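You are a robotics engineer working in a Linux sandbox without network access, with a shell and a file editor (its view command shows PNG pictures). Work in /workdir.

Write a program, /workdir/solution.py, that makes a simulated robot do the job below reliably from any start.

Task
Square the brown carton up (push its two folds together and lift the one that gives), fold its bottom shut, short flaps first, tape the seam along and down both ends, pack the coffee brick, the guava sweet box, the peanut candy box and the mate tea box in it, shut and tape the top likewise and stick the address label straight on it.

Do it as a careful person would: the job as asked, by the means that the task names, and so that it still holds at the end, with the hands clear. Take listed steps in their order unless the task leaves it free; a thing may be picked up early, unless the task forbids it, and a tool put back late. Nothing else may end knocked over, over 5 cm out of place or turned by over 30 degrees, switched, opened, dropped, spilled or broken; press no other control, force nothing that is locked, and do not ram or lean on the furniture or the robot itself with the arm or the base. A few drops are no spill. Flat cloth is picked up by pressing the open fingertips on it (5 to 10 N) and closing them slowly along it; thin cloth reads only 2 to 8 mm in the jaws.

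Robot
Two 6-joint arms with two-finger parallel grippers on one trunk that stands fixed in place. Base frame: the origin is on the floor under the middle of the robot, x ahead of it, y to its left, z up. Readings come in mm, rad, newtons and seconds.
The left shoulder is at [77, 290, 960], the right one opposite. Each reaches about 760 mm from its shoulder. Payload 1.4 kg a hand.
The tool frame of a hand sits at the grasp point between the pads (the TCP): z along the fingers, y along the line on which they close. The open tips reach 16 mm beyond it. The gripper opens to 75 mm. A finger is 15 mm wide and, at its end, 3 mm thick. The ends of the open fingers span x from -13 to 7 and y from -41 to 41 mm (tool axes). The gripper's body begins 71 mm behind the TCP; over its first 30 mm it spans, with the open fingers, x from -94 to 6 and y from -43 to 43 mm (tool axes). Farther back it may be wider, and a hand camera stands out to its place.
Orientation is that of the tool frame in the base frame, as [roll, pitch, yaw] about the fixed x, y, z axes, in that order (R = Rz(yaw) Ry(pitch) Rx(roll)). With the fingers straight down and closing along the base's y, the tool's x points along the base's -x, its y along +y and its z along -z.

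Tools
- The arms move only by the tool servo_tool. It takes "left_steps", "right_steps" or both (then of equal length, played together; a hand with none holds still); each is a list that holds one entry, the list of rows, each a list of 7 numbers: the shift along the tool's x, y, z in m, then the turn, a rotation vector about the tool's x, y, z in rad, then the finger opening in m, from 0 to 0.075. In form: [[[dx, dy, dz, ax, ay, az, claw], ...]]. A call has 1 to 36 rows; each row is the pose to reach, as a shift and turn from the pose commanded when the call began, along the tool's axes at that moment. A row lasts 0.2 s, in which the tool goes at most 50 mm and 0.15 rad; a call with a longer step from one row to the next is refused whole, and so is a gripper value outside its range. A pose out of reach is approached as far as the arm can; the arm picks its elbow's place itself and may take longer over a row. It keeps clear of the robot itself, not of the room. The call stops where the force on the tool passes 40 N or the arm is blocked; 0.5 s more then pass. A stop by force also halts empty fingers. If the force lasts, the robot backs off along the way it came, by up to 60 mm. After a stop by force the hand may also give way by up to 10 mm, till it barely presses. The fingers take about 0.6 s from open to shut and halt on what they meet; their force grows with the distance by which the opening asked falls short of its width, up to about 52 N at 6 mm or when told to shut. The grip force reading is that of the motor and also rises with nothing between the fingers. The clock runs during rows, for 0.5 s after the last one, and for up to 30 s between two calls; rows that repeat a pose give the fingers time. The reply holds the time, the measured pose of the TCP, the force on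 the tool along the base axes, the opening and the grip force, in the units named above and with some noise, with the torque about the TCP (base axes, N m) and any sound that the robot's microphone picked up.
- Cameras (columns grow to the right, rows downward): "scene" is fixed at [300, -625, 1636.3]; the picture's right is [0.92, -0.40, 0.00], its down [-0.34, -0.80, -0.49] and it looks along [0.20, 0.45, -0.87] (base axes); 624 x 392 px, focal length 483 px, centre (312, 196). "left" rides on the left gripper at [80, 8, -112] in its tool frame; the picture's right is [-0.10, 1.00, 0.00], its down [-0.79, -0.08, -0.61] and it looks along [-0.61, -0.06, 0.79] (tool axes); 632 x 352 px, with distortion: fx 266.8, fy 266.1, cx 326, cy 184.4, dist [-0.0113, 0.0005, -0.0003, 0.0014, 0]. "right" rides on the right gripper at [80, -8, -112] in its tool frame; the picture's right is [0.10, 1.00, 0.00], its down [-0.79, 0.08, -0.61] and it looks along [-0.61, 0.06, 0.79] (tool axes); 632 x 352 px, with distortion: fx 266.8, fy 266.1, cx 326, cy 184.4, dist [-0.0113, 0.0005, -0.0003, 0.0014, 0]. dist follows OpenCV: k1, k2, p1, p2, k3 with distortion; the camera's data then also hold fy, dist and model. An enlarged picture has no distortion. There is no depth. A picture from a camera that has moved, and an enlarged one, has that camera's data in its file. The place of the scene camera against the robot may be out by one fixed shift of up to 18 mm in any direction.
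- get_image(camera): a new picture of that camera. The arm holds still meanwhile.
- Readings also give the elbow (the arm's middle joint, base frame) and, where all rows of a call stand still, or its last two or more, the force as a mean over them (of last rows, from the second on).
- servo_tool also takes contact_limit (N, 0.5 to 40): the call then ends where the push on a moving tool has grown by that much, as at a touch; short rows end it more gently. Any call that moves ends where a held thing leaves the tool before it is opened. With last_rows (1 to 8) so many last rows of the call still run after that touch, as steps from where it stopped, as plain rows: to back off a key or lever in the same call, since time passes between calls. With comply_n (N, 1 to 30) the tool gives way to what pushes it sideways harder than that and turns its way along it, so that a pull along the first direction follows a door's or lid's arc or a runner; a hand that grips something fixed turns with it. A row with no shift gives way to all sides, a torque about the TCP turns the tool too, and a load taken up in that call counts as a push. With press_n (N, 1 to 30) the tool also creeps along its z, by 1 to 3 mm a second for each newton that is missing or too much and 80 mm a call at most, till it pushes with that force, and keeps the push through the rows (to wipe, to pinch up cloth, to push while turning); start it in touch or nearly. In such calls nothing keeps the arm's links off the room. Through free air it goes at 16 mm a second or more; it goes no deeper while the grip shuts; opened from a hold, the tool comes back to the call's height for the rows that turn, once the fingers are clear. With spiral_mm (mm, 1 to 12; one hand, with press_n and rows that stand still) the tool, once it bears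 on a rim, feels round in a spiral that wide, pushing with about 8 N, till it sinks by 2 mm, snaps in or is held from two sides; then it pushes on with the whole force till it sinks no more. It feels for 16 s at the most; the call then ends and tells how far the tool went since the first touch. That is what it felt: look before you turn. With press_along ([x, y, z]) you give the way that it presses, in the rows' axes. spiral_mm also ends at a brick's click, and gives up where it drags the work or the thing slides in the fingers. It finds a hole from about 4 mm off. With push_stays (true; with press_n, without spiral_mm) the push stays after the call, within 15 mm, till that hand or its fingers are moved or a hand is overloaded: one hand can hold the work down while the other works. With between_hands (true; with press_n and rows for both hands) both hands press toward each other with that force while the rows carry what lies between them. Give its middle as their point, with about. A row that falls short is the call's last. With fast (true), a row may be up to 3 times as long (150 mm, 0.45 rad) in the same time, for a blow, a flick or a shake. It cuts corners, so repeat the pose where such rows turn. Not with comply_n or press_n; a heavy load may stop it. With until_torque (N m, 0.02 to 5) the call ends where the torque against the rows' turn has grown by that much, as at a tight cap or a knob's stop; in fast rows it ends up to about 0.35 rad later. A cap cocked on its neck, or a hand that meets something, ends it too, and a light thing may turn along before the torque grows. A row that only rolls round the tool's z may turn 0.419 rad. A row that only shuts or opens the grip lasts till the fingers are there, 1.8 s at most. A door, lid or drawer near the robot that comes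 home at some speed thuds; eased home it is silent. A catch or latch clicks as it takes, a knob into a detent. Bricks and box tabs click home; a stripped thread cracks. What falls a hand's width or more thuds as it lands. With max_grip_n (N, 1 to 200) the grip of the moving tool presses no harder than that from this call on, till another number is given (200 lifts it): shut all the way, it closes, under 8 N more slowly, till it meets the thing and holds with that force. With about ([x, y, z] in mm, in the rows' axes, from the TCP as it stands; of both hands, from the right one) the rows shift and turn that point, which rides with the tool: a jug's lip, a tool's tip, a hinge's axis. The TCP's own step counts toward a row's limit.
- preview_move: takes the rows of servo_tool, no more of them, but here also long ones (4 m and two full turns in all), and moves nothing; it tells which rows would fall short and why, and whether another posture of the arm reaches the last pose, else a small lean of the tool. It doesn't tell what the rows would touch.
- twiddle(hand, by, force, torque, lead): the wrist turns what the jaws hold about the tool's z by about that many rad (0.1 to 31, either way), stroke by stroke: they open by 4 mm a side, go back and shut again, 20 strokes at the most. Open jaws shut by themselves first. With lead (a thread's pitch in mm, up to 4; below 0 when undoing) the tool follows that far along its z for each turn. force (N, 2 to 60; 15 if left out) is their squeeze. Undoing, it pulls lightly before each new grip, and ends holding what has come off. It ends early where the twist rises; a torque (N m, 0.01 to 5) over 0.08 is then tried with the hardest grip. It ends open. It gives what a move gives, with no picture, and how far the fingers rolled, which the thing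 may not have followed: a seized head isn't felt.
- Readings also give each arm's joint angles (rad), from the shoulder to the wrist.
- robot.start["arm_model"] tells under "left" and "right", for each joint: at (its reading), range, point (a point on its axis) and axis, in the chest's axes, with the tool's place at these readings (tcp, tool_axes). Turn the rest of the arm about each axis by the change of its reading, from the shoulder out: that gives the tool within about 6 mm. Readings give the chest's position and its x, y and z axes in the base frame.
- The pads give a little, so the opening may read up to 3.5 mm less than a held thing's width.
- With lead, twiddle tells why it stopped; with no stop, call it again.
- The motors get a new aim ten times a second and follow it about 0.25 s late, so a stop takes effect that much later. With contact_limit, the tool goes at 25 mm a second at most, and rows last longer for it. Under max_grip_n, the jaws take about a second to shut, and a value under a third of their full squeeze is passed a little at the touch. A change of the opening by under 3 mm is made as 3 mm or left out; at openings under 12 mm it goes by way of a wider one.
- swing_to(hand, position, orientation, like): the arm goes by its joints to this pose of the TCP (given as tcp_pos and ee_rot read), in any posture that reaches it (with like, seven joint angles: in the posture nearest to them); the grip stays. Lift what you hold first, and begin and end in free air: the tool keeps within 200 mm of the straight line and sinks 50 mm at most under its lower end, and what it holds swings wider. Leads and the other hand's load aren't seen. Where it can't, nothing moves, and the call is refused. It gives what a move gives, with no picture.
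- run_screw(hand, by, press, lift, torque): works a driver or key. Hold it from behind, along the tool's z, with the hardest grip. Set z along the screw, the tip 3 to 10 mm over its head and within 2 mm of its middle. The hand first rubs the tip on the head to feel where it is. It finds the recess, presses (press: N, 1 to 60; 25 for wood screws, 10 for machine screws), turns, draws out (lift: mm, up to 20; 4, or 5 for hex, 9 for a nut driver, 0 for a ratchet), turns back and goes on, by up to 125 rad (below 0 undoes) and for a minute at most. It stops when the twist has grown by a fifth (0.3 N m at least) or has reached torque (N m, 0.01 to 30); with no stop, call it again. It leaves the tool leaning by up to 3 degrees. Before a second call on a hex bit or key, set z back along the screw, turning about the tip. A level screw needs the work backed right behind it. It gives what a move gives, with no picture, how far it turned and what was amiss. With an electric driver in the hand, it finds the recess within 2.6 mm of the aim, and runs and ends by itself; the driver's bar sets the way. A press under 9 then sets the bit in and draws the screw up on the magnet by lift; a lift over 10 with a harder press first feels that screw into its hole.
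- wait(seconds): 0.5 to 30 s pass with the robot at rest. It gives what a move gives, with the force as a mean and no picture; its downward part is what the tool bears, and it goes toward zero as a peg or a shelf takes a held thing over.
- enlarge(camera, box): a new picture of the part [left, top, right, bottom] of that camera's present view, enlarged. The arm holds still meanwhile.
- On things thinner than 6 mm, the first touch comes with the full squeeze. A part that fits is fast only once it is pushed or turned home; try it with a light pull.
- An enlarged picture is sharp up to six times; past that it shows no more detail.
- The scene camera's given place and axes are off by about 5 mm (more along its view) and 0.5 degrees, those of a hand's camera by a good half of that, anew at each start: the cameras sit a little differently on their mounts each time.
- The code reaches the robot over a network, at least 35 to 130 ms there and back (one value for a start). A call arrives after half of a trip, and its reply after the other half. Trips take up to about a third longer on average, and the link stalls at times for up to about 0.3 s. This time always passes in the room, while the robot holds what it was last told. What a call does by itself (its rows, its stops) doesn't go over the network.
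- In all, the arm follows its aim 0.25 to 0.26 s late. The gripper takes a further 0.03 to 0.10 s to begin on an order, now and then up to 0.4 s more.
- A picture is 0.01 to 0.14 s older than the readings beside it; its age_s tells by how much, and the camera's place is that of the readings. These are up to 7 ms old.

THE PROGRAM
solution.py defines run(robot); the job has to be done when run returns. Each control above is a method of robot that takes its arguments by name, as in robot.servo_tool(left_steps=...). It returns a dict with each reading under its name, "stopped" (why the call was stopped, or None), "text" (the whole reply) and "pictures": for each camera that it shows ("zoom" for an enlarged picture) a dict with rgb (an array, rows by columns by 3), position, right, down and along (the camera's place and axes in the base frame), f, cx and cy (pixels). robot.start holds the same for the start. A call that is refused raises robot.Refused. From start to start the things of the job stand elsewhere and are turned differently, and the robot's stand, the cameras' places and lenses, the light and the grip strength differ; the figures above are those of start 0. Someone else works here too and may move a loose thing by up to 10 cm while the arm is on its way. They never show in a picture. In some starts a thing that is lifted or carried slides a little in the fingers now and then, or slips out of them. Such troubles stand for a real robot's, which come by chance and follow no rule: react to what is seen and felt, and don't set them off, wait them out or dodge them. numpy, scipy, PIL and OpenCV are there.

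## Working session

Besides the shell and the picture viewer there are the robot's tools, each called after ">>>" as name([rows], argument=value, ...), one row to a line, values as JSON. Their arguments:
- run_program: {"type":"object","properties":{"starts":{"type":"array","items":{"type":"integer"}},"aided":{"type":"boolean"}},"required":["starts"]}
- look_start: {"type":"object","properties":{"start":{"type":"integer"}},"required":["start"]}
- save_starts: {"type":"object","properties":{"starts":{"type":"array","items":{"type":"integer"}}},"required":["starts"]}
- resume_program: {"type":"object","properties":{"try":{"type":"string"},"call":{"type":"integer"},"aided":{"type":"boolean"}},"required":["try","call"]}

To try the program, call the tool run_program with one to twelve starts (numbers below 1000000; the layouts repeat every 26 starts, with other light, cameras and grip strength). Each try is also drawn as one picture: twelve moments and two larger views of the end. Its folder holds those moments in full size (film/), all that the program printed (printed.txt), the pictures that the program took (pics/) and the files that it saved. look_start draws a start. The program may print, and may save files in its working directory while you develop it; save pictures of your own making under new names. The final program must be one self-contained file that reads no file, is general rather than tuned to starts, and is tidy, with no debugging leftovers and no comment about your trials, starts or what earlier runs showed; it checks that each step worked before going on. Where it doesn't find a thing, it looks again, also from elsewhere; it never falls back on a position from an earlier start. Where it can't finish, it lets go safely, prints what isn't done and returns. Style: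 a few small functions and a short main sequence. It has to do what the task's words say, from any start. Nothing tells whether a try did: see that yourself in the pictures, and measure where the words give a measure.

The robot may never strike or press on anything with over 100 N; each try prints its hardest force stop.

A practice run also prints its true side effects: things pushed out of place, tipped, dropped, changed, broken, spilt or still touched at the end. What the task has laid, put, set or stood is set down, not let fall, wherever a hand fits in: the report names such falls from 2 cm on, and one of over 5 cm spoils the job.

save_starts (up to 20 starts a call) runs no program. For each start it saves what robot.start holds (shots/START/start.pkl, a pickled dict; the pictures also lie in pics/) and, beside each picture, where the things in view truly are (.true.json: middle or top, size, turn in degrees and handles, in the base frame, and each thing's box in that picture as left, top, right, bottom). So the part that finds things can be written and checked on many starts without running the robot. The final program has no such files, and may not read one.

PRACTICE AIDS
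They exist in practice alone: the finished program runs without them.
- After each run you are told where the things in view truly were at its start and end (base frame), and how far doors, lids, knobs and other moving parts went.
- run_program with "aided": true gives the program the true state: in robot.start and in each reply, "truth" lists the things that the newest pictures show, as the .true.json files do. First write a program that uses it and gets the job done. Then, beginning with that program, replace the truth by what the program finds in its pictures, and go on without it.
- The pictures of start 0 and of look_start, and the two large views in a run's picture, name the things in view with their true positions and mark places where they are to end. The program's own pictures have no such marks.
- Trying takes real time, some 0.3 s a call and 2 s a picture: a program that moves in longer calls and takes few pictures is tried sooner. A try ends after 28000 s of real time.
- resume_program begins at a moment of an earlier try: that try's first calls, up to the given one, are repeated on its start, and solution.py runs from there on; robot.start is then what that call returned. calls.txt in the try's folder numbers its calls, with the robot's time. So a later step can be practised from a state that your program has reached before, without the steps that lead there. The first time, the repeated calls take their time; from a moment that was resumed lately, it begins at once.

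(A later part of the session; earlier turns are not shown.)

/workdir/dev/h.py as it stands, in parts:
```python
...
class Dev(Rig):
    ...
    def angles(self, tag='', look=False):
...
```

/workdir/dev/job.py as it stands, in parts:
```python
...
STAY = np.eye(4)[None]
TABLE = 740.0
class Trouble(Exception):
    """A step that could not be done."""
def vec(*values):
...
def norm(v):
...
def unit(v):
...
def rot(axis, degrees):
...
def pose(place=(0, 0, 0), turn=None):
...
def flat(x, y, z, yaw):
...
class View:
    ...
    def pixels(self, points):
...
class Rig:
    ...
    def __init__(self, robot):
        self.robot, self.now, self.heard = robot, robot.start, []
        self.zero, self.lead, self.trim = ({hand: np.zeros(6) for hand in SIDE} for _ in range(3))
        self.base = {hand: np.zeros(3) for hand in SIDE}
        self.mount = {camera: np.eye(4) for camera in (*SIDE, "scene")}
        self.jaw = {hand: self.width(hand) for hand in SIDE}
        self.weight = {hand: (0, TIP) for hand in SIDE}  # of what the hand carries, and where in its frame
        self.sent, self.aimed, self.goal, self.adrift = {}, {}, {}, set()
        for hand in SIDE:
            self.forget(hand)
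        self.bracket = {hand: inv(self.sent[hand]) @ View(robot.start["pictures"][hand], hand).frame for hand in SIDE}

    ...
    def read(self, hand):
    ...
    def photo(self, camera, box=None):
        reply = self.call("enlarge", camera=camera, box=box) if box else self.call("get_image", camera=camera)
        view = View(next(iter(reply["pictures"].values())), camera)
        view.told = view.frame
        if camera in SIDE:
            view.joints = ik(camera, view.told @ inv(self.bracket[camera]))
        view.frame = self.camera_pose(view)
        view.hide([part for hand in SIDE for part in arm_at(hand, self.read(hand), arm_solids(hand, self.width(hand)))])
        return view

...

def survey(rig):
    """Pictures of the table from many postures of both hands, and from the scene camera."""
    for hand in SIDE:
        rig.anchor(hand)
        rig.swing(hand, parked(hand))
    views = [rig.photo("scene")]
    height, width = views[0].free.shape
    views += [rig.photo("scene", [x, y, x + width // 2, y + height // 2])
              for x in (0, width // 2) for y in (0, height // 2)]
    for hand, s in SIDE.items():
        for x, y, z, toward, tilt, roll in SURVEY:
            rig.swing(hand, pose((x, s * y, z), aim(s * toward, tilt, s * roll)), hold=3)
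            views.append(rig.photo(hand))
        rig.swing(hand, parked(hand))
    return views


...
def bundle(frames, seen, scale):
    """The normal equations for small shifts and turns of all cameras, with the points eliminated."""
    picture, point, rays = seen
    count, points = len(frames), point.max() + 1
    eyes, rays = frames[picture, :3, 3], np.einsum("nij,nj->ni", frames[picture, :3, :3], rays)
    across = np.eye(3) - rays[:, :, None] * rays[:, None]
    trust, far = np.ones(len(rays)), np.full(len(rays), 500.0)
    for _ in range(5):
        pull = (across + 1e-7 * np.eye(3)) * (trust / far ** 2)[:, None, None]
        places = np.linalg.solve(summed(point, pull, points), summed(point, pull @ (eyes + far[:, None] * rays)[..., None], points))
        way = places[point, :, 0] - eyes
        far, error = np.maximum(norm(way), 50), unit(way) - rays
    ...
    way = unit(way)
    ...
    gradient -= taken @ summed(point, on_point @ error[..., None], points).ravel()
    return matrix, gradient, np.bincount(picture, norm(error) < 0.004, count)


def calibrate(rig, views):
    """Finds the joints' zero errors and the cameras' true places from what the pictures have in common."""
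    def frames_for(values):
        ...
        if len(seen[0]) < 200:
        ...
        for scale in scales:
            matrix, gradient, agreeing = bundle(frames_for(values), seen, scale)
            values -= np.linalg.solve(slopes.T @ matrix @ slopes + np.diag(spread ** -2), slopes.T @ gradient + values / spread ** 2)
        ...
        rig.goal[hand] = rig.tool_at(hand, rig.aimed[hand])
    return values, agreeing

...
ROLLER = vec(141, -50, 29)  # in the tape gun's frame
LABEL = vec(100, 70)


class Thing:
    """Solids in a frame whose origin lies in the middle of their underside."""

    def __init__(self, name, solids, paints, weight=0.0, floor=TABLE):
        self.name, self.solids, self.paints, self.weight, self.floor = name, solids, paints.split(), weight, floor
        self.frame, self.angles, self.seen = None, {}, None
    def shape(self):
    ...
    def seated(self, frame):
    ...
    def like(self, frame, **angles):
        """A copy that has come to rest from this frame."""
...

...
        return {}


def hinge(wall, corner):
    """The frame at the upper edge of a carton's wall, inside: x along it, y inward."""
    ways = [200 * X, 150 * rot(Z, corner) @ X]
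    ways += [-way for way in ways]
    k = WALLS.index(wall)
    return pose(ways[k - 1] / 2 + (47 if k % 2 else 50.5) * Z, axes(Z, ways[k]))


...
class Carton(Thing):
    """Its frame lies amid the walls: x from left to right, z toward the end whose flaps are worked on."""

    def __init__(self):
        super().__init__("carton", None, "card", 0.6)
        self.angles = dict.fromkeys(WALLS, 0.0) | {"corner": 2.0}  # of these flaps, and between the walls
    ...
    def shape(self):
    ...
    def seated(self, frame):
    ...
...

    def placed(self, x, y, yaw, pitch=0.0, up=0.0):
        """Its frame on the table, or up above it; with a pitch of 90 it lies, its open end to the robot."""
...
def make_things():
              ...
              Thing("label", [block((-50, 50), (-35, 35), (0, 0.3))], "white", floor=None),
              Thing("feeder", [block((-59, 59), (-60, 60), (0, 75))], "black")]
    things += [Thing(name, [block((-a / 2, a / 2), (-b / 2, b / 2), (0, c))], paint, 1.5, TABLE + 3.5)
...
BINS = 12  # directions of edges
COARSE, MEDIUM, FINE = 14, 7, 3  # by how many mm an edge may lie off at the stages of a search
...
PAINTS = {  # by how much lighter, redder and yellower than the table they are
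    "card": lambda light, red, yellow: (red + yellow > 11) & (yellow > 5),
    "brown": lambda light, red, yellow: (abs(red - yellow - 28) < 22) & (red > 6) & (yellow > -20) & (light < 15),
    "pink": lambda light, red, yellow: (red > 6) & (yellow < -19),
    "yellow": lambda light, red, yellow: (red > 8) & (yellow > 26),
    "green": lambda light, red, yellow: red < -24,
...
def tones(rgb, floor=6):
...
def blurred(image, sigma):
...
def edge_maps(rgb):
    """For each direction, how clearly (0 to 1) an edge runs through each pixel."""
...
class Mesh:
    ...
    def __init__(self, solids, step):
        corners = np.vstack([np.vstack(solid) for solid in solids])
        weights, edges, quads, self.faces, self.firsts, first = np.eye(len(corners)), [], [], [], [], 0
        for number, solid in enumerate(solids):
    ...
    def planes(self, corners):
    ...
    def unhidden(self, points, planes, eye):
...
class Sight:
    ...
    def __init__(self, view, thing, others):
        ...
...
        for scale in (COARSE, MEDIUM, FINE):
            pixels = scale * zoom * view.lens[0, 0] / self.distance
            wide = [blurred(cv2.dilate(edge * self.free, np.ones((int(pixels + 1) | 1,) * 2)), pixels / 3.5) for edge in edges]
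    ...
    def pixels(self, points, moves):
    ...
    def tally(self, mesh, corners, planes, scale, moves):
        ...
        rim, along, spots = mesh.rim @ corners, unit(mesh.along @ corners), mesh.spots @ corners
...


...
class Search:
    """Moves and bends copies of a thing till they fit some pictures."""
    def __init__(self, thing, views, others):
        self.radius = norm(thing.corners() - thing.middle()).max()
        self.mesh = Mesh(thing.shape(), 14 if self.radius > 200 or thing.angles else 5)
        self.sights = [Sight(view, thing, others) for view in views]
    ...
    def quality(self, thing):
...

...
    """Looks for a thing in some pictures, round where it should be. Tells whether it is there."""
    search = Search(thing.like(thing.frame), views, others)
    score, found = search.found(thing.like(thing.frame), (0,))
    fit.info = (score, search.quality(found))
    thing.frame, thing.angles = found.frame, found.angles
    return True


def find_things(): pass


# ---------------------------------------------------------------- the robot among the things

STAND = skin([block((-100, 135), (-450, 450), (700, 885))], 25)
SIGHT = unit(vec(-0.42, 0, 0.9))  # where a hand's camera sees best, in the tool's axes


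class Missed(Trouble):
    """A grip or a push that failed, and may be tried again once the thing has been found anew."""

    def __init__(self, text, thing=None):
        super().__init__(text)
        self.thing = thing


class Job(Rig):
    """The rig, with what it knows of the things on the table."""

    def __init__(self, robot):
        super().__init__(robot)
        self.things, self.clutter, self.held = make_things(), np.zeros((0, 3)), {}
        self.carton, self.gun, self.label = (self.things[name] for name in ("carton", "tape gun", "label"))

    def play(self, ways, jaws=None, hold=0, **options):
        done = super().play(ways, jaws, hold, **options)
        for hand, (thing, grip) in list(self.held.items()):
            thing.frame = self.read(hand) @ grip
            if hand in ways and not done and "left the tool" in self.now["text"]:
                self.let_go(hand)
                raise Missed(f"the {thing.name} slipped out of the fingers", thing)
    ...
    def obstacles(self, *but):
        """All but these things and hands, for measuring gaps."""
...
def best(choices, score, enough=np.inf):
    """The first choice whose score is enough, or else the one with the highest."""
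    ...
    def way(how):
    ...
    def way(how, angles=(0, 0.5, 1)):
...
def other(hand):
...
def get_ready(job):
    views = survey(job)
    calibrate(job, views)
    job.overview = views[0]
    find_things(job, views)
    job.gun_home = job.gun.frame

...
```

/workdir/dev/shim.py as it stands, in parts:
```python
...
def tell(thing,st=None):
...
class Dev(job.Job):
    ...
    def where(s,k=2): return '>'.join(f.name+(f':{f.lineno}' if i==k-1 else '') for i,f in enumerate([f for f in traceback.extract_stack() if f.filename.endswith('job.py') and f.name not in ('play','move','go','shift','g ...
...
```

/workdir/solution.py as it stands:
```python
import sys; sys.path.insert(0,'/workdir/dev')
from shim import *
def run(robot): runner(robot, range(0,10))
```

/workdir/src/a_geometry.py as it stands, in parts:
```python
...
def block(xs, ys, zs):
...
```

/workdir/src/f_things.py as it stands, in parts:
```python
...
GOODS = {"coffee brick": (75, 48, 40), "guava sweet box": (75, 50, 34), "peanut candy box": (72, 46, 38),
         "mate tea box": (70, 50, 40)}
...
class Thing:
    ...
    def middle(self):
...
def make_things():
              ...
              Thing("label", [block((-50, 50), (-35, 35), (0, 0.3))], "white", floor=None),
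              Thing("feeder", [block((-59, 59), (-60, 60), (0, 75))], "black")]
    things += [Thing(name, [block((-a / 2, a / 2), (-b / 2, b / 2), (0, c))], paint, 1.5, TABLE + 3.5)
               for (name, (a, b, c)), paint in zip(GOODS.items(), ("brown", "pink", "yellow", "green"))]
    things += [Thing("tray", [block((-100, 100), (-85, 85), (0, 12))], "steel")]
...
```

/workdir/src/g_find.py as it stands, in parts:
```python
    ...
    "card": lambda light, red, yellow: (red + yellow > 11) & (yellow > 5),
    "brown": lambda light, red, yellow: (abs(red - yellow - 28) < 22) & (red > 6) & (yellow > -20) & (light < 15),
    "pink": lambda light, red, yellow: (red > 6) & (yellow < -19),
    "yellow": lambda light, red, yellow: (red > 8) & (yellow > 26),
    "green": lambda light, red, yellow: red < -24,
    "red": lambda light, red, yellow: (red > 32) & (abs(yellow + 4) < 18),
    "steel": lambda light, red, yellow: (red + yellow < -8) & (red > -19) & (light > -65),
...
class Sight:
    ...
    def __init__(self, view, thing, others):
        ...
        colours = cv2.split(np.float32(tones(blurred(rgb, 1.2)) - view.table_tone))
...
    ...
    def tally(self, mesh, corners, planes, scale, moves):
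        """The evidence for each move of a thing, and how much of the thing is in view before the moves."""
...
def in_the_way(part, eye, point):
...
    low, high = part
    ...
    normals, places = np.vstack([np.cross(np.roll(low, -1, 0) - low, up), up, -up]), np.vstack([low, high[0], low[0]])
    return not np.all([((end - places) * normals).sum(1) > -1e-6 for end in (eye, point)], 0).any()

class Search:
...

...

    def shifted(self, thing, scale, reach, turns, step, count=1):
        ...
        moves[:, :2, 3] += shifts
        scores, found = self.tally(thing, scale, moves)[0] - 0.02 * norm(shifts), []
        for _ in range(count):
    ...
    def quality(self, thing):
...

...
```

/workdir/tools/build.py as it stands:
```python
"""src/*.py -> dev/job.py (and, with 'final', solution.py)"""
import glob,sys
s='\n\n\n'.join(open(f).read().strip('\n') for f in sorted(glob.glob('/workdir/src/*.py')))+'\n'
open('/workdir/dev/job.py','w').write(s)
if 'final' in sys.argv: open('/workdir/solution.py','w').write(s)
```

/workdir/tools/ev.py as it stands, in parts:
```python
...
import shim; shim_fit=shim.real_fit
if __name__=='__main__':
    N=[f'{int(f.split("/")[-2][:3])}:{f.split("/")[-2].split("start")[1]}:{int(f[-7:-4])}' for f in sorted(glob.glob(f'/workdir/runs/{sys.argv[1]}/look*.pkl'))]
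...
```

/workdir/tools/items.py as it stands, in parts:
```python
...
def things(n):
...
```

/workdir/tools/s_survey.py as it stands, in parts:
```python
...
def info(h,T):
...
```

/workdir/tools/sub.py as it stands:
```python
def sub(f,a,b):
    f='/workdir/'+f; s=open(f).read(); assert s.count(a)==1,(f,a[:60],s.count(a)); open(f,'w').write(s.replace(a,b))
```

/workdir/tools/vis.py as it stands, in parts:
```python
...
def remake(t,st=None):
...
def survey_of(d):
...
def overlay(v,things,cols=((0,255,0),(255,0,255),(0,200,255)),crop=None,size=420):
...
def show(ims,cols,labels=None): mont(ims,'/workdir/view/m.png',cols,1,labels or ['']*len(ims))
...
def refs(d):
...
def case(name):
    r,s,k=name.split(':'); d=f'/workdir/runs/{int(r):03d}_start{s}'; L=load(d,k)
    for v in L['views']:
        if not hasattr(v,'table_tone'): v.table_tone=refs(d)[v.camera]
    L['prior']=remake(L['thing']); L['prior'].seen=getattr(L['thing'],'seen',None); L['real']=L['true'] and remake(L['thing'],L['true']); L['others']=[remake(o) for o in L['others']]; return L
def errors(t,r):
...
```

```bash
cd /workdir; python3 - <<'E'
import sys; sys.path.insert(0,'tools')
from sub import sub
sub('src/e_calibrate.py','''    return matrix, gradient, np.bincount(picture, norm(error) < 0.004, count)''','''    sure = (np.bincount(point, norm(error) > 0.004) == 0) & (np.trace(cover, axis1=1, axis2=2) < 50)
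    return matrix, gradient, places[sure, :, 0]''')
sub('src/e_calibrate.py','with the points eliminated."""','with the points eliminated; and the points."""')
sub('src/e_calibrate.py','matrix, gradient, agreeing =','matrix, gradient, points =')
sub('src/e_calibrate.py','    return values, agreeing','    return points')
sub('src/e_calibrate.py','from what the pictures have in common."""','from the points that the pictures share; gives these."""')
sub('src/e_calibrate.py','def survey(rig):','def survey(rig, aside=0):')
sub('src/e_calibrate.py','pose((x, s * y, z), aim','pose((x, s * (y + aside), z), aim')
sub('src/d_rig.py','        view.told = view.frame\n','        view.told, view.table_tone = view.frame, self.table_tone[camera]\n')
sub('src/d_rig.py','        self.jaw = {','        self.table_tone = {camera: np.zeros(3) for camera in self.mount}\n        self.jaw = {')
sub('src/g_find.py','''        du, dv = (self.pixels(rim + along, STAY) - self.pixels(rim, STAY))[:, 0]
        layers = np.r_[np.round(np.arctan2(dv, du) * BINS / np.pi) % BINS, np.minimum(BINS + mesh.solid, len(self.maps[scale]) - 1)]
        points = np.vstack([rim, spots])
        weights = np.r_[np.sqrt(1 - (along * unit(self.eye - rim)).sum(1) ** 2), (planes[0][mesh.face] * unit(self.eye - spots)).sum(1)]
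        seen = weights > 0.12
        seen[seen] = mesh.unhidden(points[seen], planes, self.eye)
        u, v = self.pixels(points[seen], np.vstack([moves, STAY]))
        u, v = np.clip(u, 0, self.free.shape[1] - 1).astype(int), np.clip(v, 0, self.free.shape[0] - 1).astype(int)
        weights = weights[seen] * min(2, (400 / self.distance) ** 0.5)
        return self.maps[scale][layers[seen].astype(int), v[:-1], u[:-1]] @ weights, self.free[v[-1], u[-1]] @ weights
''','''        facing = (planes[0][mesh.face] * unit(self.eye - spots)).sum(1)
        edges, faces = mesh.unhidden(rim, planes, self.eye), facing > 0.1
        faces[faces] = mesh.unhidden(spots[faces], planes, self.eye)
        rim, along = rim[edges], along[edges]
        here, on = (np.complex64((1, 1j) @ self.pixels(rim + by * along, STAY)[:, 0]) for by in (0, mesh.step))
        layers = np.r_[np.round(np.angle(on - here) * BINS / np.pi).astype(int) % BINS,
                       np.minimum(BINS + mesh.solid[faces], len(self.maps[scale]) - 1)]
        weights = np.r_[norm(np.cross(along, unit(self.eye - rim))) / crowding(here, on - here + 0.01, FINE * self.per_mm), facing[faces]]
        weights *= min(2, (400 / self.distance) ** 0.5)
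        u, v = self.pixels(np.vstack([rim, spots[faces]]), np.vstack([moves, STAY]))
        u, v = np.clip(u, 0, self.free.shape[1] - 1).astype(int), np.clip(v, 0, self.free.shape[0] - 1).astype(int)
        return self.maps[scale][layers, v[:-1], u[:-1]] @ weights, self.free[v[-1], u[-1]] @ weights


def crowding(places, steps, width):
    """How many bits of edge, given as complex pixels, lie on top of each one."""
    offs = (places[:, None] - places) / steps
    shared = np.maximum(1 - np.abs(offs.real), 0) * np.maximum(1 - np.abs(offs.imag * np.abs(steps) / (1.5 * width)), 0)
    return (shared * (np.abs(np.sin(np.angle(steps)[:, None] - np.angle(steps))) < 0.35)).sum(1)
''')
sub('src/g_find.py','        edges, self.maps = edge_maps(rgb), {}\n','        edges, self.maps, self.per_mm = edge_maps(rgb), {}, zoom * view.lens[0, 0] / self.distance\n')
sub('src/g_find.py','scale * zoom * view.lens[0, 0] / self.distance','scale * self.per_mm')
sub('src/g_find.py','        corners = np.vstack([np.vstack(solid) for solid in solids])\n','        self.step, corners = step, np.vstack([np.vstack(solid) for solid in solids])\n')
sub('src/g_find.py','14 if self.radius > 200 or thing.angles else 5','14 if isinstance(thing, Carton) else 5')
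s=open('src/g_find.py').read()
s=s[:s.index('def fit(')]+'''def fit(thing, views, others):
    """Looks for a thing in some pictures: as it should lie, or else as it may. Tells whether it is there."""
    expected = thing.like(thing.frame)
    search = Search(expected, views, others)
    fits = [search.found(expected, (0,) if thing.seen else thing.turns())]
    if search.quality(fits[0][1]) < SURE:
        fits += [search.found(stance, stance.turns()) for stance in expected.stances()]
    found = max(fits, key=first_of)[1]
    fit.info = (len(fits), search.quality(found))  # DEV
    if search.quality(found) < LIKELY:
        return False
    vars(thing).update(vars(found), seen=found)
    return True


def painted(view, thing, points):
    """Which of some points a picture shows, and which of them in the colour of a thing's top."""
    u, v = np.moveaxis(np.clip(view.pixels(points), -9, 9999).astype(np.float32), -1, 0)
    shown, rgb = (cv2.remap(image, u, v, cv2.INTER_NEAREST) for image in (view.free, cv2.blur(view.rgb, (3, 3))))
    return shown > 0, np.float32(tones(rgb) - view.table_tone)


def discover(thing, views, others, grid):
    """Looks for a thing wherever on the table its colour shows at its height."""
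    size = np.ptp(np.vstack(thing.shape()[0]), axis=0)
    floor = thing.floor or TABLE + FEEDER
    shown, colours = map(np.array, zip(*(painted(view, thing, grid + (floor - TABLE + size[2]) * Z) for view in views)))
    colours = np.moveaxis(colours, -1, 0)
    shares = [(PAINTS[paint](*colours) & shown).sum(0) / (shown.sum(0) + 1) for paint in thing.paints[:2]]
    votes = np.prod([blurred(share, size[1] / 20) - blurred(share, size[1] / 6) / 2 for share in shares], 0)
    for _ in range(4):
        spot = grid.reshape(-1, 3)[votes.argmax()]
        near = norm(grid - spot) < 0.7 * size[0]
        worth = shown[:, near].mean(1) ** 2 * [unit(view.frame[:3, 3] - spot)[2] / norm(view.frame[:3, 3] - spot) ** 0.5 for view in views]
        thing.frame, votes[near] = thing.seated(flat(*spot[:2], floor, 0) @ thing.at_first), 0
        if fit(thing, [views[k] for k in np.argsort(-worth)[:5]], others):
            return
    thing.frame = None


def find_things(job, views):
    """Looks for the things that have not been found yet. Tells whether all of them are known now."""
    grid = np.insert(np.moveaxis(np.mgrid[230:760:5.0, -800:400:5.0], 0, -1), 2, TABLE, axis=2)
    for camera, tone in job.table_tone.items():
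        looks = [painted(view, None, grid[20:-15, 20:-30]) for view in views if view.camera == camera]
        tone += np.median(np.vstack([colours[shown] for shown, colours in looks]), 0)
    for thing in (thing for thing in job.things.values() if not thing.seen):
        discover(thing, views, [other for other in job.things.values() if other.seen], grid)
    return all(thing.seen for thing in job.things.values())


def clutter(job, points):
    """Those of the points that belong to other things on the table, which the arms have to keep clear of."""
    points = points[(np.abs(points - (600, -200, TABLE + 225)) < (300, 750, 200)).all(1)]
    points = points[job.obstacles().query(points)[0] > 30]
    return points[cKDTree(points).query_ball_point(points, 45, return_length=True) > 4]
'''
s=s.replace('def painted(view, thing, points):\n    """Which of some points a picture shows, and which of them in the colour of a thing\'s top."""','def colours_at(view, points):\n    """Which of some points a picture shows, and their tones against the table\'s."""').replace('painted(view, thing, ','colours_at(view, ').replace('painted(view, None, ','colours_at(view, ')
s=s.replace('TONES = ','SURE, LIKELY = 0.26, 0.18  # qualities of a fit\nTONES = ',1)
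open('src/g_find.py','w').write(s)
sub('src/f_things.py','''    def ranges(self):
        return {}
''','''    def ranges(self):
        """The least and the most of each angle that is free."""
        return {}

    def turns(self):
        return range(0, 360, 30) if len(self.shape()) > 1 else range(-60, 91, 30)

    def stances(self):
        """How it may lie if a step has gone wrong."""
        return [self, self.seen] if self.seen else []
''')
sub('src/f_things.py','''    def placed(self, x''','''    def turns(self):
        return range(0, 360, 30) if self.angles["corner"] < 50 else range(-60, 91, 30)

    def stances(self):
        loose = self.seen and self.other_end < 45 and self.frame[2, 2] < 0.7
        return super().stances() + [self.like(self.frame, corner=corner) for corner in (2, 18, 36, 56, 80) if loose]

    def placed(self, x''')
sub('src/f_things.py','''middle of their underside."""
''','''middle of their underside."""

    at_first = pose()  # about how it is turned when the job begins
''')
sub('src/f_things.py','''flaps are worked on."""
''','''flaps are worked on."""

    at_first = pose(turn=rot(Z, -90) @ rot(X, 90))
''')
sub('src/f_things.py','LABEL = vec(100, 70)\n','FEEDER = 75  # its height\n')
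sub('src/f_things.py','(-60, 60), (0, 75))','(-60, 60), (0, FEEDER))')
sub('src/z_main.py','''    calibrate(job, views)
    job.overview = views[0]
    find_things(job, views)
    job.gun_home = job.gun.frame''','''    points = calibrate(job, views)
    if not find_things(job, views) and not find_things(job, survey(job, aside=50)):
        raise Trouble("some things can't be found: " + ", ".join(name for name, thing in job.things.items() if not thing.seen))
    job.overview, job.clutter, job.gun_home = views[0], clutter(job, points), job.gun.frame''')
sub('tools/vis.py',"L['prior'].seen=getattr(L['thing'],'seen',None)","L['prior'].seen=remake(getattr(L['thing'],'seen',None) or L['thing'])")
E
cat > tools/evs.py <<'E'
"""evs.py [glob]: find_things on all saved surveys"""
from vis import *
from multiprocessing import Pool
import job as J,shim,types
J.fit=shim.real_fit
def one(d):
    S=survey_of(d); g=types.SimpleNamespace(things=make_things(),table_tone={c:np.zeros(3) for c in('scene','left','right')}); Q={}
    for v in S['views']: v.table_tone=g.table_tone[v.camera]
    def f(t,*a): r=shim.real_fit(t,*a); Q.setdefault(t.name,[]).append('%d'%(100*f.info[1])); return r
    J.fit=f; t0=time.time(); shim.real_find(g,S['views'])
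    return d.split('/')[-1][1:].replace('_start',':')+' '+' '.join(n[:3]+('' if t.seen and max(errors(t,S['things'][n])*vec(1,2,1))<8 else I(errors(t,S['things'][n])[:2]) if t.seen else 'NO')+'/'.join(Q[n]) for n,t in g.things.items())+' %.0fs'%(time.time()-t0)
if __name__=='__main__':
    for r in Pool(2).imap(one,[os.path.dirname(f) for f in sorted(glob.glob(f'/workdir/runs/{(sys.argv+["*"])[1]}/survey.pkl'))]): print(r,flush=True)
E
python3 tools/build.py; cd tools; python3 evs.py 2>&1 | tail -15
```

```text
78:0 car43 tap25 lab53 fee17/21 cof21 gua29 pea22 mat38 tra(981,62)19 20s
78:10 car46 tap17/18 lab52 fee30 cof24 gua32 pea-11/27 mat29 tra(590,17)27 23s
78:3 car43 tap23 lab52 fee15/-4/-5/20 cof15/20 gua35 pea26 mat39 tra(894,90)24 24s
78:5 car-4/46 tapNO17/14/17/17 lab54 fee(8,0)6/29 cof12/0/19 gua35 pea28 mat37 tra(450,0)26 37s
78:6 car43 tapNO14/15/15/15 lab53 fee(10,1)8/31 cofNO0/17/15/0 gua33 pea37 mat45 tra(479,7)28 35s
78:7 car(73,92)22 tap23 lab54 fee31 cof32 gua43 pea-6/35 mat27 tra(508,87)29 19s
78:9 car(33,1)-13/26 tap18 lab52 fee27 cof23 gua34 pea27 mat31 tra(433,3)30 21s
86:16 car44 tap25 lab54 fee26 cofNO17/15/0/-9 gua34 pea16/32 mat37 tra(574,85)26 23s
86:18 car42 tap25 lab53 fee30 cof19 gua41 pea11/30 mat46 tra(527,7)15/15/23 24s
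```

```bash
cd /workdir; python3 - <<'E'
import sys; sys.path.insert(0,'tools')
from sub import sub
s=open('src/g_find.py').read()
a,b=s.index('def discover('),s.index('def clutter(')
s=s[:a]+'''def likely_spots(thing, views, others):
    """The places on the table where a thing's colours show most, at its height."""
    corners = thing.like(thing.at_first).corners()
    width, points = np.ptp(corners, axis=0)[:2].min(), GRID + (corners[:, 2].max() - TABLE) * Z
    shown, colours = map(np.array, zip(*(colours_at(view, points) for view in views)))
    shares = [(PAINTS[paint](*np.moveaxis(colours, -1, 0)) & shown).sum(0) / (shown.sum(0) + 2) for paint in thing.paints[:2]]
    votes = np.prod([blurred(share, width / 20) for share in shares], 0)
    for other in others:
        votes[norm((points - other.middle())[..., :2]) < 0.6 * np.ptp(other.corners(), axis=0)[:2].min()] = 0
    for _ in range(3):
        spot = points.reshape(-1, 3)[votes.argmax()]
        votes[norm(points - spot) < width] = 0
        yield spot


def discover(thing, spots, views, others):
    """Looks for a thing at some places, in the pictures that show them best."""
    for spot in spots:
        around = spot + 40 * np.array(list(product((-1, 0, 1), (-1, 0, 1), [0])))[None]
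        ways = [view.frame[:3, 3] - spot for view in views]
        worth = [colours_at(view, around)[0].mean() ** 3 * way[2] / max(norm(way), 300) ** 1.5 for view, way in zip(views, ways)]
        thing.frame = pose(spot, thing.at_first)
        if fit(thing, [views[k] for k in np.argsort(worth)[-6:]], others):
            return


def find_things(job, views):
    """Looks for the things that have not been found yet. Tells whether all of them are known now."""
    for camera, tone in job.table_tone.items():
        looks = [colours_at(view, GRID[20:-15, 20:-30]) for view in views if view.camera == camera]
        tone += np.median(np.vstack([colours[shown] for shown, colours in looks]), 0)
    for thing in (thing for thing in job.things.values() if not thing.seen):
        known = [other for other in job.things.values() if other.seen]
        loads = [other.middle() for other in known if other.name in CARRIES.get(thing.name, ())]
        discover(thing, [np.mean(loads, 0)] if loads else likely_spots(thing, views, known), views, known)
    return all(thing.seen for thing in job.things.values())


'''+s[b:]
s=s.replace('TONES = ','GRID = np.insert(np.moveaxis(np.mgrid[230:760:5.0, -800:400:5.0], 0, -1), 2, TABLE, axis=2)  # all that is in reach\nTONES = ',1)
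open('src/g_find.py','w').write(s)
sub('src/g_find.py','''        scores, in_view = self.tally(thing, FINE)
        return scores[0] / (in_view + 30)''','''        """The evidence per bit in view; each picture may be a little off."""
        corners, moves = thing.corners(), np.array([pose(shift) for shift in product((-4, -2, 0, 2, 4), repeat=3)])
        scores, in_view = zip(*(sight.tally(self.mesh, corners, self.mesh.planes(corners), FINE, moves) for sight in self.sights))
        return np.max(scores, 1).sum() / (sum(in_view) + 30)''')
sub('src/g_find.py','''    def tally(self, thing, scale, moves=STAY):
        corners = thing.corners()
        planes = self.mesh.planes(corners)
        return [sum(parts) for parts in zip(*(sight.tally(self.mesh, corners, planes, scale, moves) for sight in self.sights))]''','''    def tally(self, thing, scale, moves):
        corners = thing.corners()
        planes = self.mesh.planes(corners)
        return list(zip(*(sight.tally(self.mesh, corners, planes, scale, moves) for sight in self.sights)))''')
sub('src/g_find.py','self.tally(thing, scale, moves)[0] - 0.02','sum(self.tally(thing, scale, moves)[0]) - 0.02')
sub('src/g_find.py','''        corners, moves = thing.corners(), np.array([pose(shift) for shift in product((-4, -2, 0, 2, 4), repeat=3)])
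        scores, in_view = zip(*(sight.tally(self.mesh, corners, self.mesh.planes(corners), FINE, moves) for sight in self.sights))''','''        scores, in_view = self.tally(thing, FINE, np.array([pose(shift) for shift in product((-4, -2, 0, 2, 4), repeat=3)]))''')
sub('src/f_things.py','    at_first = pose()  #','    at_first = pose((0, 0, TABLE + FEEDER))  #')
sub('src/f_things.py','# about how it is turned when the job begins','# about how it lies when the job begins, once it has come to rest')
sub('src/f_things.py','FEEDER = 75','CARRIES = {"tray": GOODS, "feeder": ["label"]}\nFEEDER = 75')
sub('src/f_things.py','zip(GOODS.items(), ("brown", "pink", "yellow", "green"))]','zip(reversed(GOODS.items()), ("green", "yellow", "pink", "brown"))]')
E
python3 tools/build.py; cd tools; python3 evs.py 2>&1 | tail -15
```

```text
78:0 car46 tap35 lab54 fee34 mat40 pea25 gua34 cof23 traNO6 21s
78:10 car46 tap21 lab53 fee32 mat36 pea15/-20/26 gua30 cof33 traNO13 25s
78:3 car43 tap27 lab52 fee(9,0)29 mat32 pea29 gua31 cof19 traNO8 21s
78:5 car46 tap20 lab54 fee31 mat38 pea24 gua38 cof15/23 traNO14 22s
78:6 car46 tapNO17/16/-14 lab54 fee35 mat45 pea29 gua32 cof18 traNO6 30s
78:7 car45 tap24 lab54 fee30 mat31 pea35 gua44 cof30 traNO7 21s
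78:9 car44 tap19 lab53 fee31 mat33 pea17/25 gua32 cof25 traNO10 23s
86:16 car45 tap23 lab55 fee(10,0)30 mat36 pea27 gua35 cofNO16/16/4 traNO12 24s
86:18 car44 tap25 lab54 fee34 mat43 pea29 gua41 cofNO15/15/13 traNO17 24s
```

```bash
cd /workdir/tools; cat > ones.py <<'E'
"""ones.py RUN:START:name ... : the views that discover picks at the true place, with the fit and paint"""
from vis import *
import job as J,shim
ims=[];lab=[]
for n in sys.argv[1:]:
    r,s,name=n.split(':'); d=f'/workdir/runs/{int(r):03d}_start{s}'; S=survey_of(d); T=S['things']
    for v in S['views']: v.table_tone=refs(d)[v.camera]
    real=next(t for k,t in T.items() if k.startswith(name)); t=make_things()[real.name]; O=list(T.values()); O=O[:O.index(real)]
    def f(t,V,O):
        J.LIKELY=-1; shim.real_fit(t,V,O); print(n,tell(t),tell(real))
        for v in V: ims.append(overlay(v,[t],crop=8,size=250)); lab.append('%s %.2f'%(v.camera[0],Search(t,[v],O).quality(t)))
        return True
    J.fit=f; discover(t,[real.middle()],S['views'],O)
show(ims,6,lab)
E
python3 ones.py 78:6:tap 86:16:cof 78:7:tray 78:3:feed
```

```text
78:6:tap tape (440,-601,740) y1 t0 tape (439,-600,740) y0 t0
86:16:cof coffee (382,103,744) y-88 t0 coffee (383,108,744) y-88 t0
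78:7:tray tray (367,59,740) y3 t0 tray (369,60,740) y-177 t0
78:3:feed feeder (662,104,740) y0 t0 feeder (655,100,740) y0 t0
```

View /workdir/view/m.png

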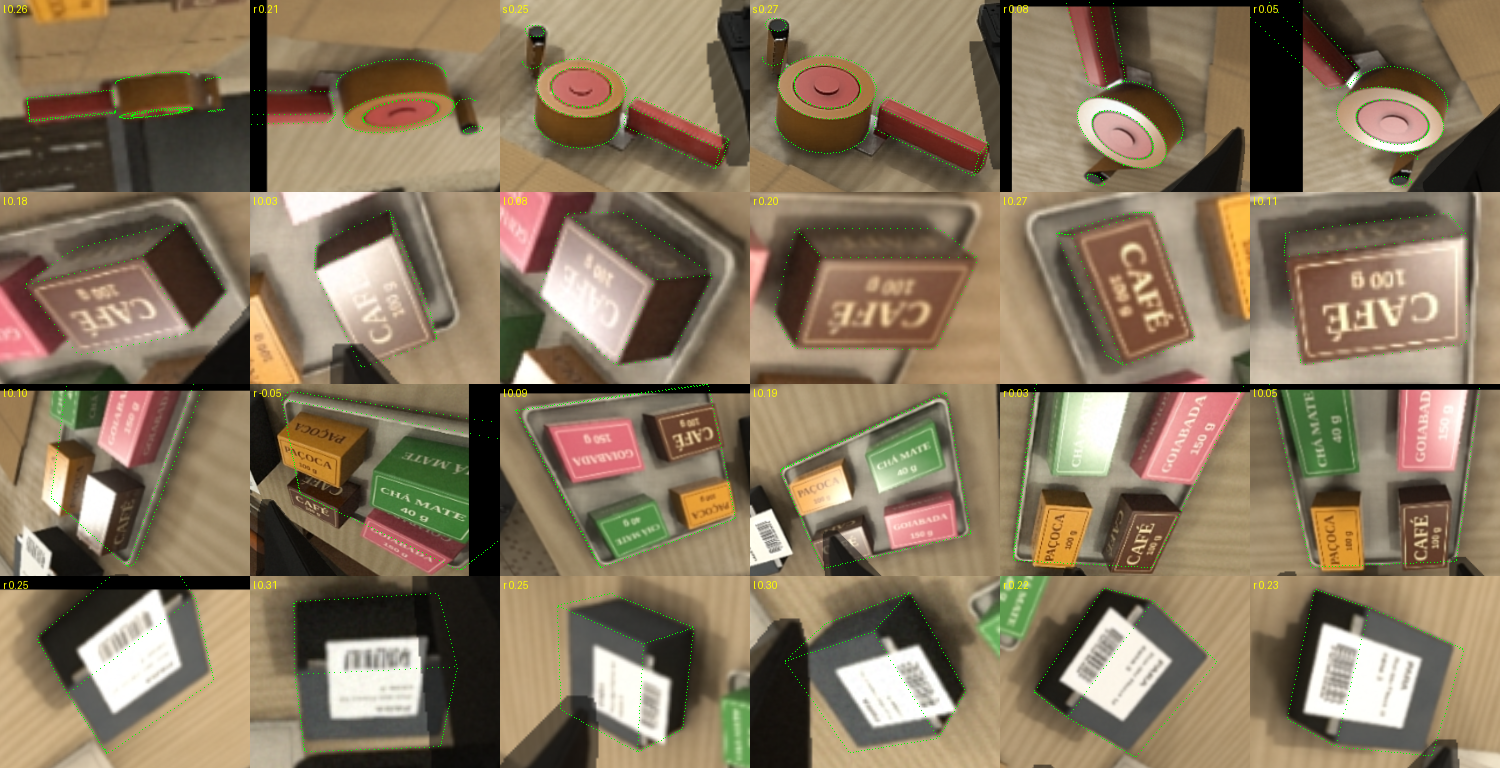

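```bash
cd /workdir; python3 - <<'E'
import sys; sys.path.insert(0,'tools')
from sub import sub
sub('src/g_find.py','''        paints = [(blurred(PAINTS[paint](*colours), 1.5) - 0.4) * self.free for paint in thing.paints]''','''        against = np.where(PAINTS["steel"](*colours), -0.1, -0.4)  # any paint may look like steel where it glares
        paints = [blurred(np.where(PAINTS[paint](*colours), 0.6, against), 1.5) * self.free for paint in thing.paints]''')
sub('src/g_find.py','(red > 32) & (abs(yellow + 4) < 18)','(red > 14) & (red - yellow > 25)')
sub('src/g_find.py','(red > 8) & (yellow > 26)','(red > 8) & (yellow > 22)')
sub('src/g_find.py','(red > 6) & (yellow > -20) & (light < 15)','(red > 2) & (yellow > -20) & (light < 15)')
sub('src/g_find.py','''    """Whether a solid may hide a point's surroundings: none of its faces has both the eye and the point outside."""''','''    """Whether a solid may hide what is round a point: it lies higher, or no face has both eye and point outside."""''')
sub('src/g_find.py','    return not np.all([((end','    return part[..., 2].min() > point[2] - 3 or not np.all([((end')
sub('src/f_things.py','block((-59, 59), (-60, 60)','block((-51, 59), (-60, 60)')
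E
python3 tools/build.py; cd tools; python3 evs.py 2>&1 | tail -15;  OFF=90 python3 ev.py '08[56]*' 2>&1 | tail -25
```

```text
78:0 car46 tap38 lab55 fee40 mat41 pea29 gua35 cof33 tra39 23s
78:10 car46 tap30 lab54 fee41 mat39 pea(714,60)2/20 gua33 cof35 tra(247,85)19 24s
78:3 car43 tap31 lab53 fee38 mat35 pea31 gua34 cof28 tra40 22s
78:5 car46 tap27 lab55 fee41 mat40 pea30 gua41 cof31 tra44 22s
78:6 car46 tap26 lab55 fee44 mat45 pea34 gua35 cof26 tra44 22s
78:7 car45 tap32 lab55 fee39 mat34 pea2/37 gua45 cof36 tra43 24s
78:9 car44 tap22 lab54 fee37 mat36 pea29 gua34 cof34 tra41 21s
86:16 car45 tap29 lab56 fee38 mat38 pea29 gua37 cof27 tra41 20s
86:18 car44 tap32 lab55 fee41 mat44 pea31 gua42 cof25 tra42 21s
10(-1,1) 3(-1,3) 5(-2,0) 6(-1,-3) 16(-3,-6) 18(-1,1)
cart:drag 24 med [1.6 0.3 0. ] p90 [2.3 0.9 0. ] q 0.39/0.43 0.8s
cart:fold_fl 47 med [1.3 0.3 2.7] p90 [2.5 0.9 4.1] q 0.33/0.39 3.3s
cart:pack 18 med [1.  0.2 0.9] p90 [2.1 0.6 2. ] q 0.28/0.33 2.0s
cart:reposit 6 med [1.9 0.2 2. ] p90 [2.2 0.6 5.1] q 0.36/0.39 3.4s
cart:set_upr 12 med [1.4 0.4 1.1] p90 [1.9 0.8 2. ] q 0.34/0.38 3.4s
cart:square_ 36 med [1.6 0.2 0. ] p90 [ 4.9  0.9 11.5] q 0.27/0.45 2.9s
cart:tape 31 med [1.2 0.4 3.4] p90 [ 2.7  1.1 12. ] q 0.30/0.37 2.4s
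cart:turn_ov 5 med [ 1.1  0.6 90.2] p90 [ 2.3  0.8 90.2] q 0.31/0.32 2.6s
good:bring_n 4 med [1.8 0.9 0. ] p90 [2.8 1.2 0. ] q 0.36/0.39 0.3s
good:pack 18 med [1.7 0.6 0. ] p90 [3.  2.8 0. ] q 0.21/0.37 0.3s
good:recover 3 med [0.4 1.3 0. ] p90 [103.6   3.7   0. ] q 0.13/0.41 0.3s
good:take 25 med [1.6 0.4 0. ] p90 [3.5 1.1 0. ] q 0.14/0.37 0.3s
labe:label_c 4 med [0.5 0.7 0. ] p90 [0.6 0.9 0. ] q 0.43/0.52 0.3s
labe:take 4 med [3.3 0.3 0. ] p90 [5.2 0.5 0. ] q 0.46/0.48 0.3s
tape:move_gu 22 med [3.3 0.7 0. ] p90 [4.9 1.1 0. ] q 0.37/0.39 0.5s
tape:recover 1 med [0.8 0.8 0. ] p90 [0.8 0.8 0. ] q 0.40/0.40 0.5s
tape:take 37 med [4.5 1.  0. ] p90 [8.  1.4 0. ] q 0.31/0.41 0.5s
85:3:7 cart:square_ (11,0,11) q0.34 | 85:3:9 cart:square_ (11,1,12) q0.33 | 85:5:16 cart:turn_ov (2,1,90) q0.32 | 85:5:29 pean:recover (129,4,0) q0.13 NO | 85:5:31 mate:pack (9,9,0) q0.30 | 85:5:36 tape:take (7,2,0) q0.36 | 85:5:41 cart:tape (2,0,18) q0.36 | 85:6:13 tape:take (11,1,0) q0.32 | 86:10:5 cart:square_ (0,0,90) q0.37 | 86:10:18 cart:turn_ov (0,1,90) q0.32 | 86:16:4 cart:square_ (12,6,0) q0.29 | 86:16:15 cart:square_ (0,0,84) q0.36 | 86:16:26 cart:turn_ov (2,1,90) q0.34 | 86:16:34 pean:take (9,1,0) q0.37 | 86:18:10 cart:square_ (2,8,0) q0.27 | 86:18:12 cart:square_ (7,5,0) q0.31 | 86:18:28 cart:turn_ov (1,1,90) q0.31 | 86:3:5 cart:square_ (0,1,84) q0.36 | 86:3:13 tape:take (8,1,0) q0.38 | 86:3:20 tape:take (8,1,0) q0.45 | 86:3:22 cart:tape (0,0,35) q0.42 | 86:6:12 tape:take (11,1,0) q0.32 | 86:6:16 cart:tape (2,1,14) q0.32 | 86:6:19 coff:take (89,13,0) q0.14 NO | 86:6:39 tape:take (10,0,0) q0.38
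```

```bash
cd /workdir && ls && wc -l src/*.py dev/shim.py && ls tools runs | tail -60
```

```text
cal
ck
dev
pics
runs
shots
solution.py
src
start0
tools
view
  126 src/a_geometry.py
   82 src/b_arm.py
   31 src/c_view.py
  161 src/d_rig.py
  144 src/e_calibrate.py
  129 src/f_things.py
  260 src/g_find.py
  146 src/h_job.py
   79 src/i_handle.py
  141 src/j_square.py
  214 src/k_flaps.py
  102 src/l_tape.py
  106 src/m_pack.py
   41 src/n_label.py
   34 src/z_main.py
  139 dev/shim.py
 1935 total
080_start9
081_start9
082_start9
083_start9
084_start9
085_start10
085_start3
085_start5
085_start6
086_start10
086_start16
086_start18
086_start3
086_start6

tools:
__pycache__
anchor.py
ba.py
build.py
calchk.py
caltest.py
camerr.py
d.sh
draw.py
dry.py
drypack.py
ev.py
evs.py
faces.py
fitk.py
grid.py
items.py
jm.py
jm2.py
l.sh
last.sh
lay.py
mklay.py
mont.py
one.py
ones.py
ortho.py
rect.py
s_flip.py
s_flip2.py
s_flip3.py
s_flip4.py
s_flip5.py
s_pack.py
s_pinch.py
s_survey.py
s_tape.py
s_tape2.py
s_tape3.py
s_turn.py
s_up.py
see.py
sub.py
vis.py
```

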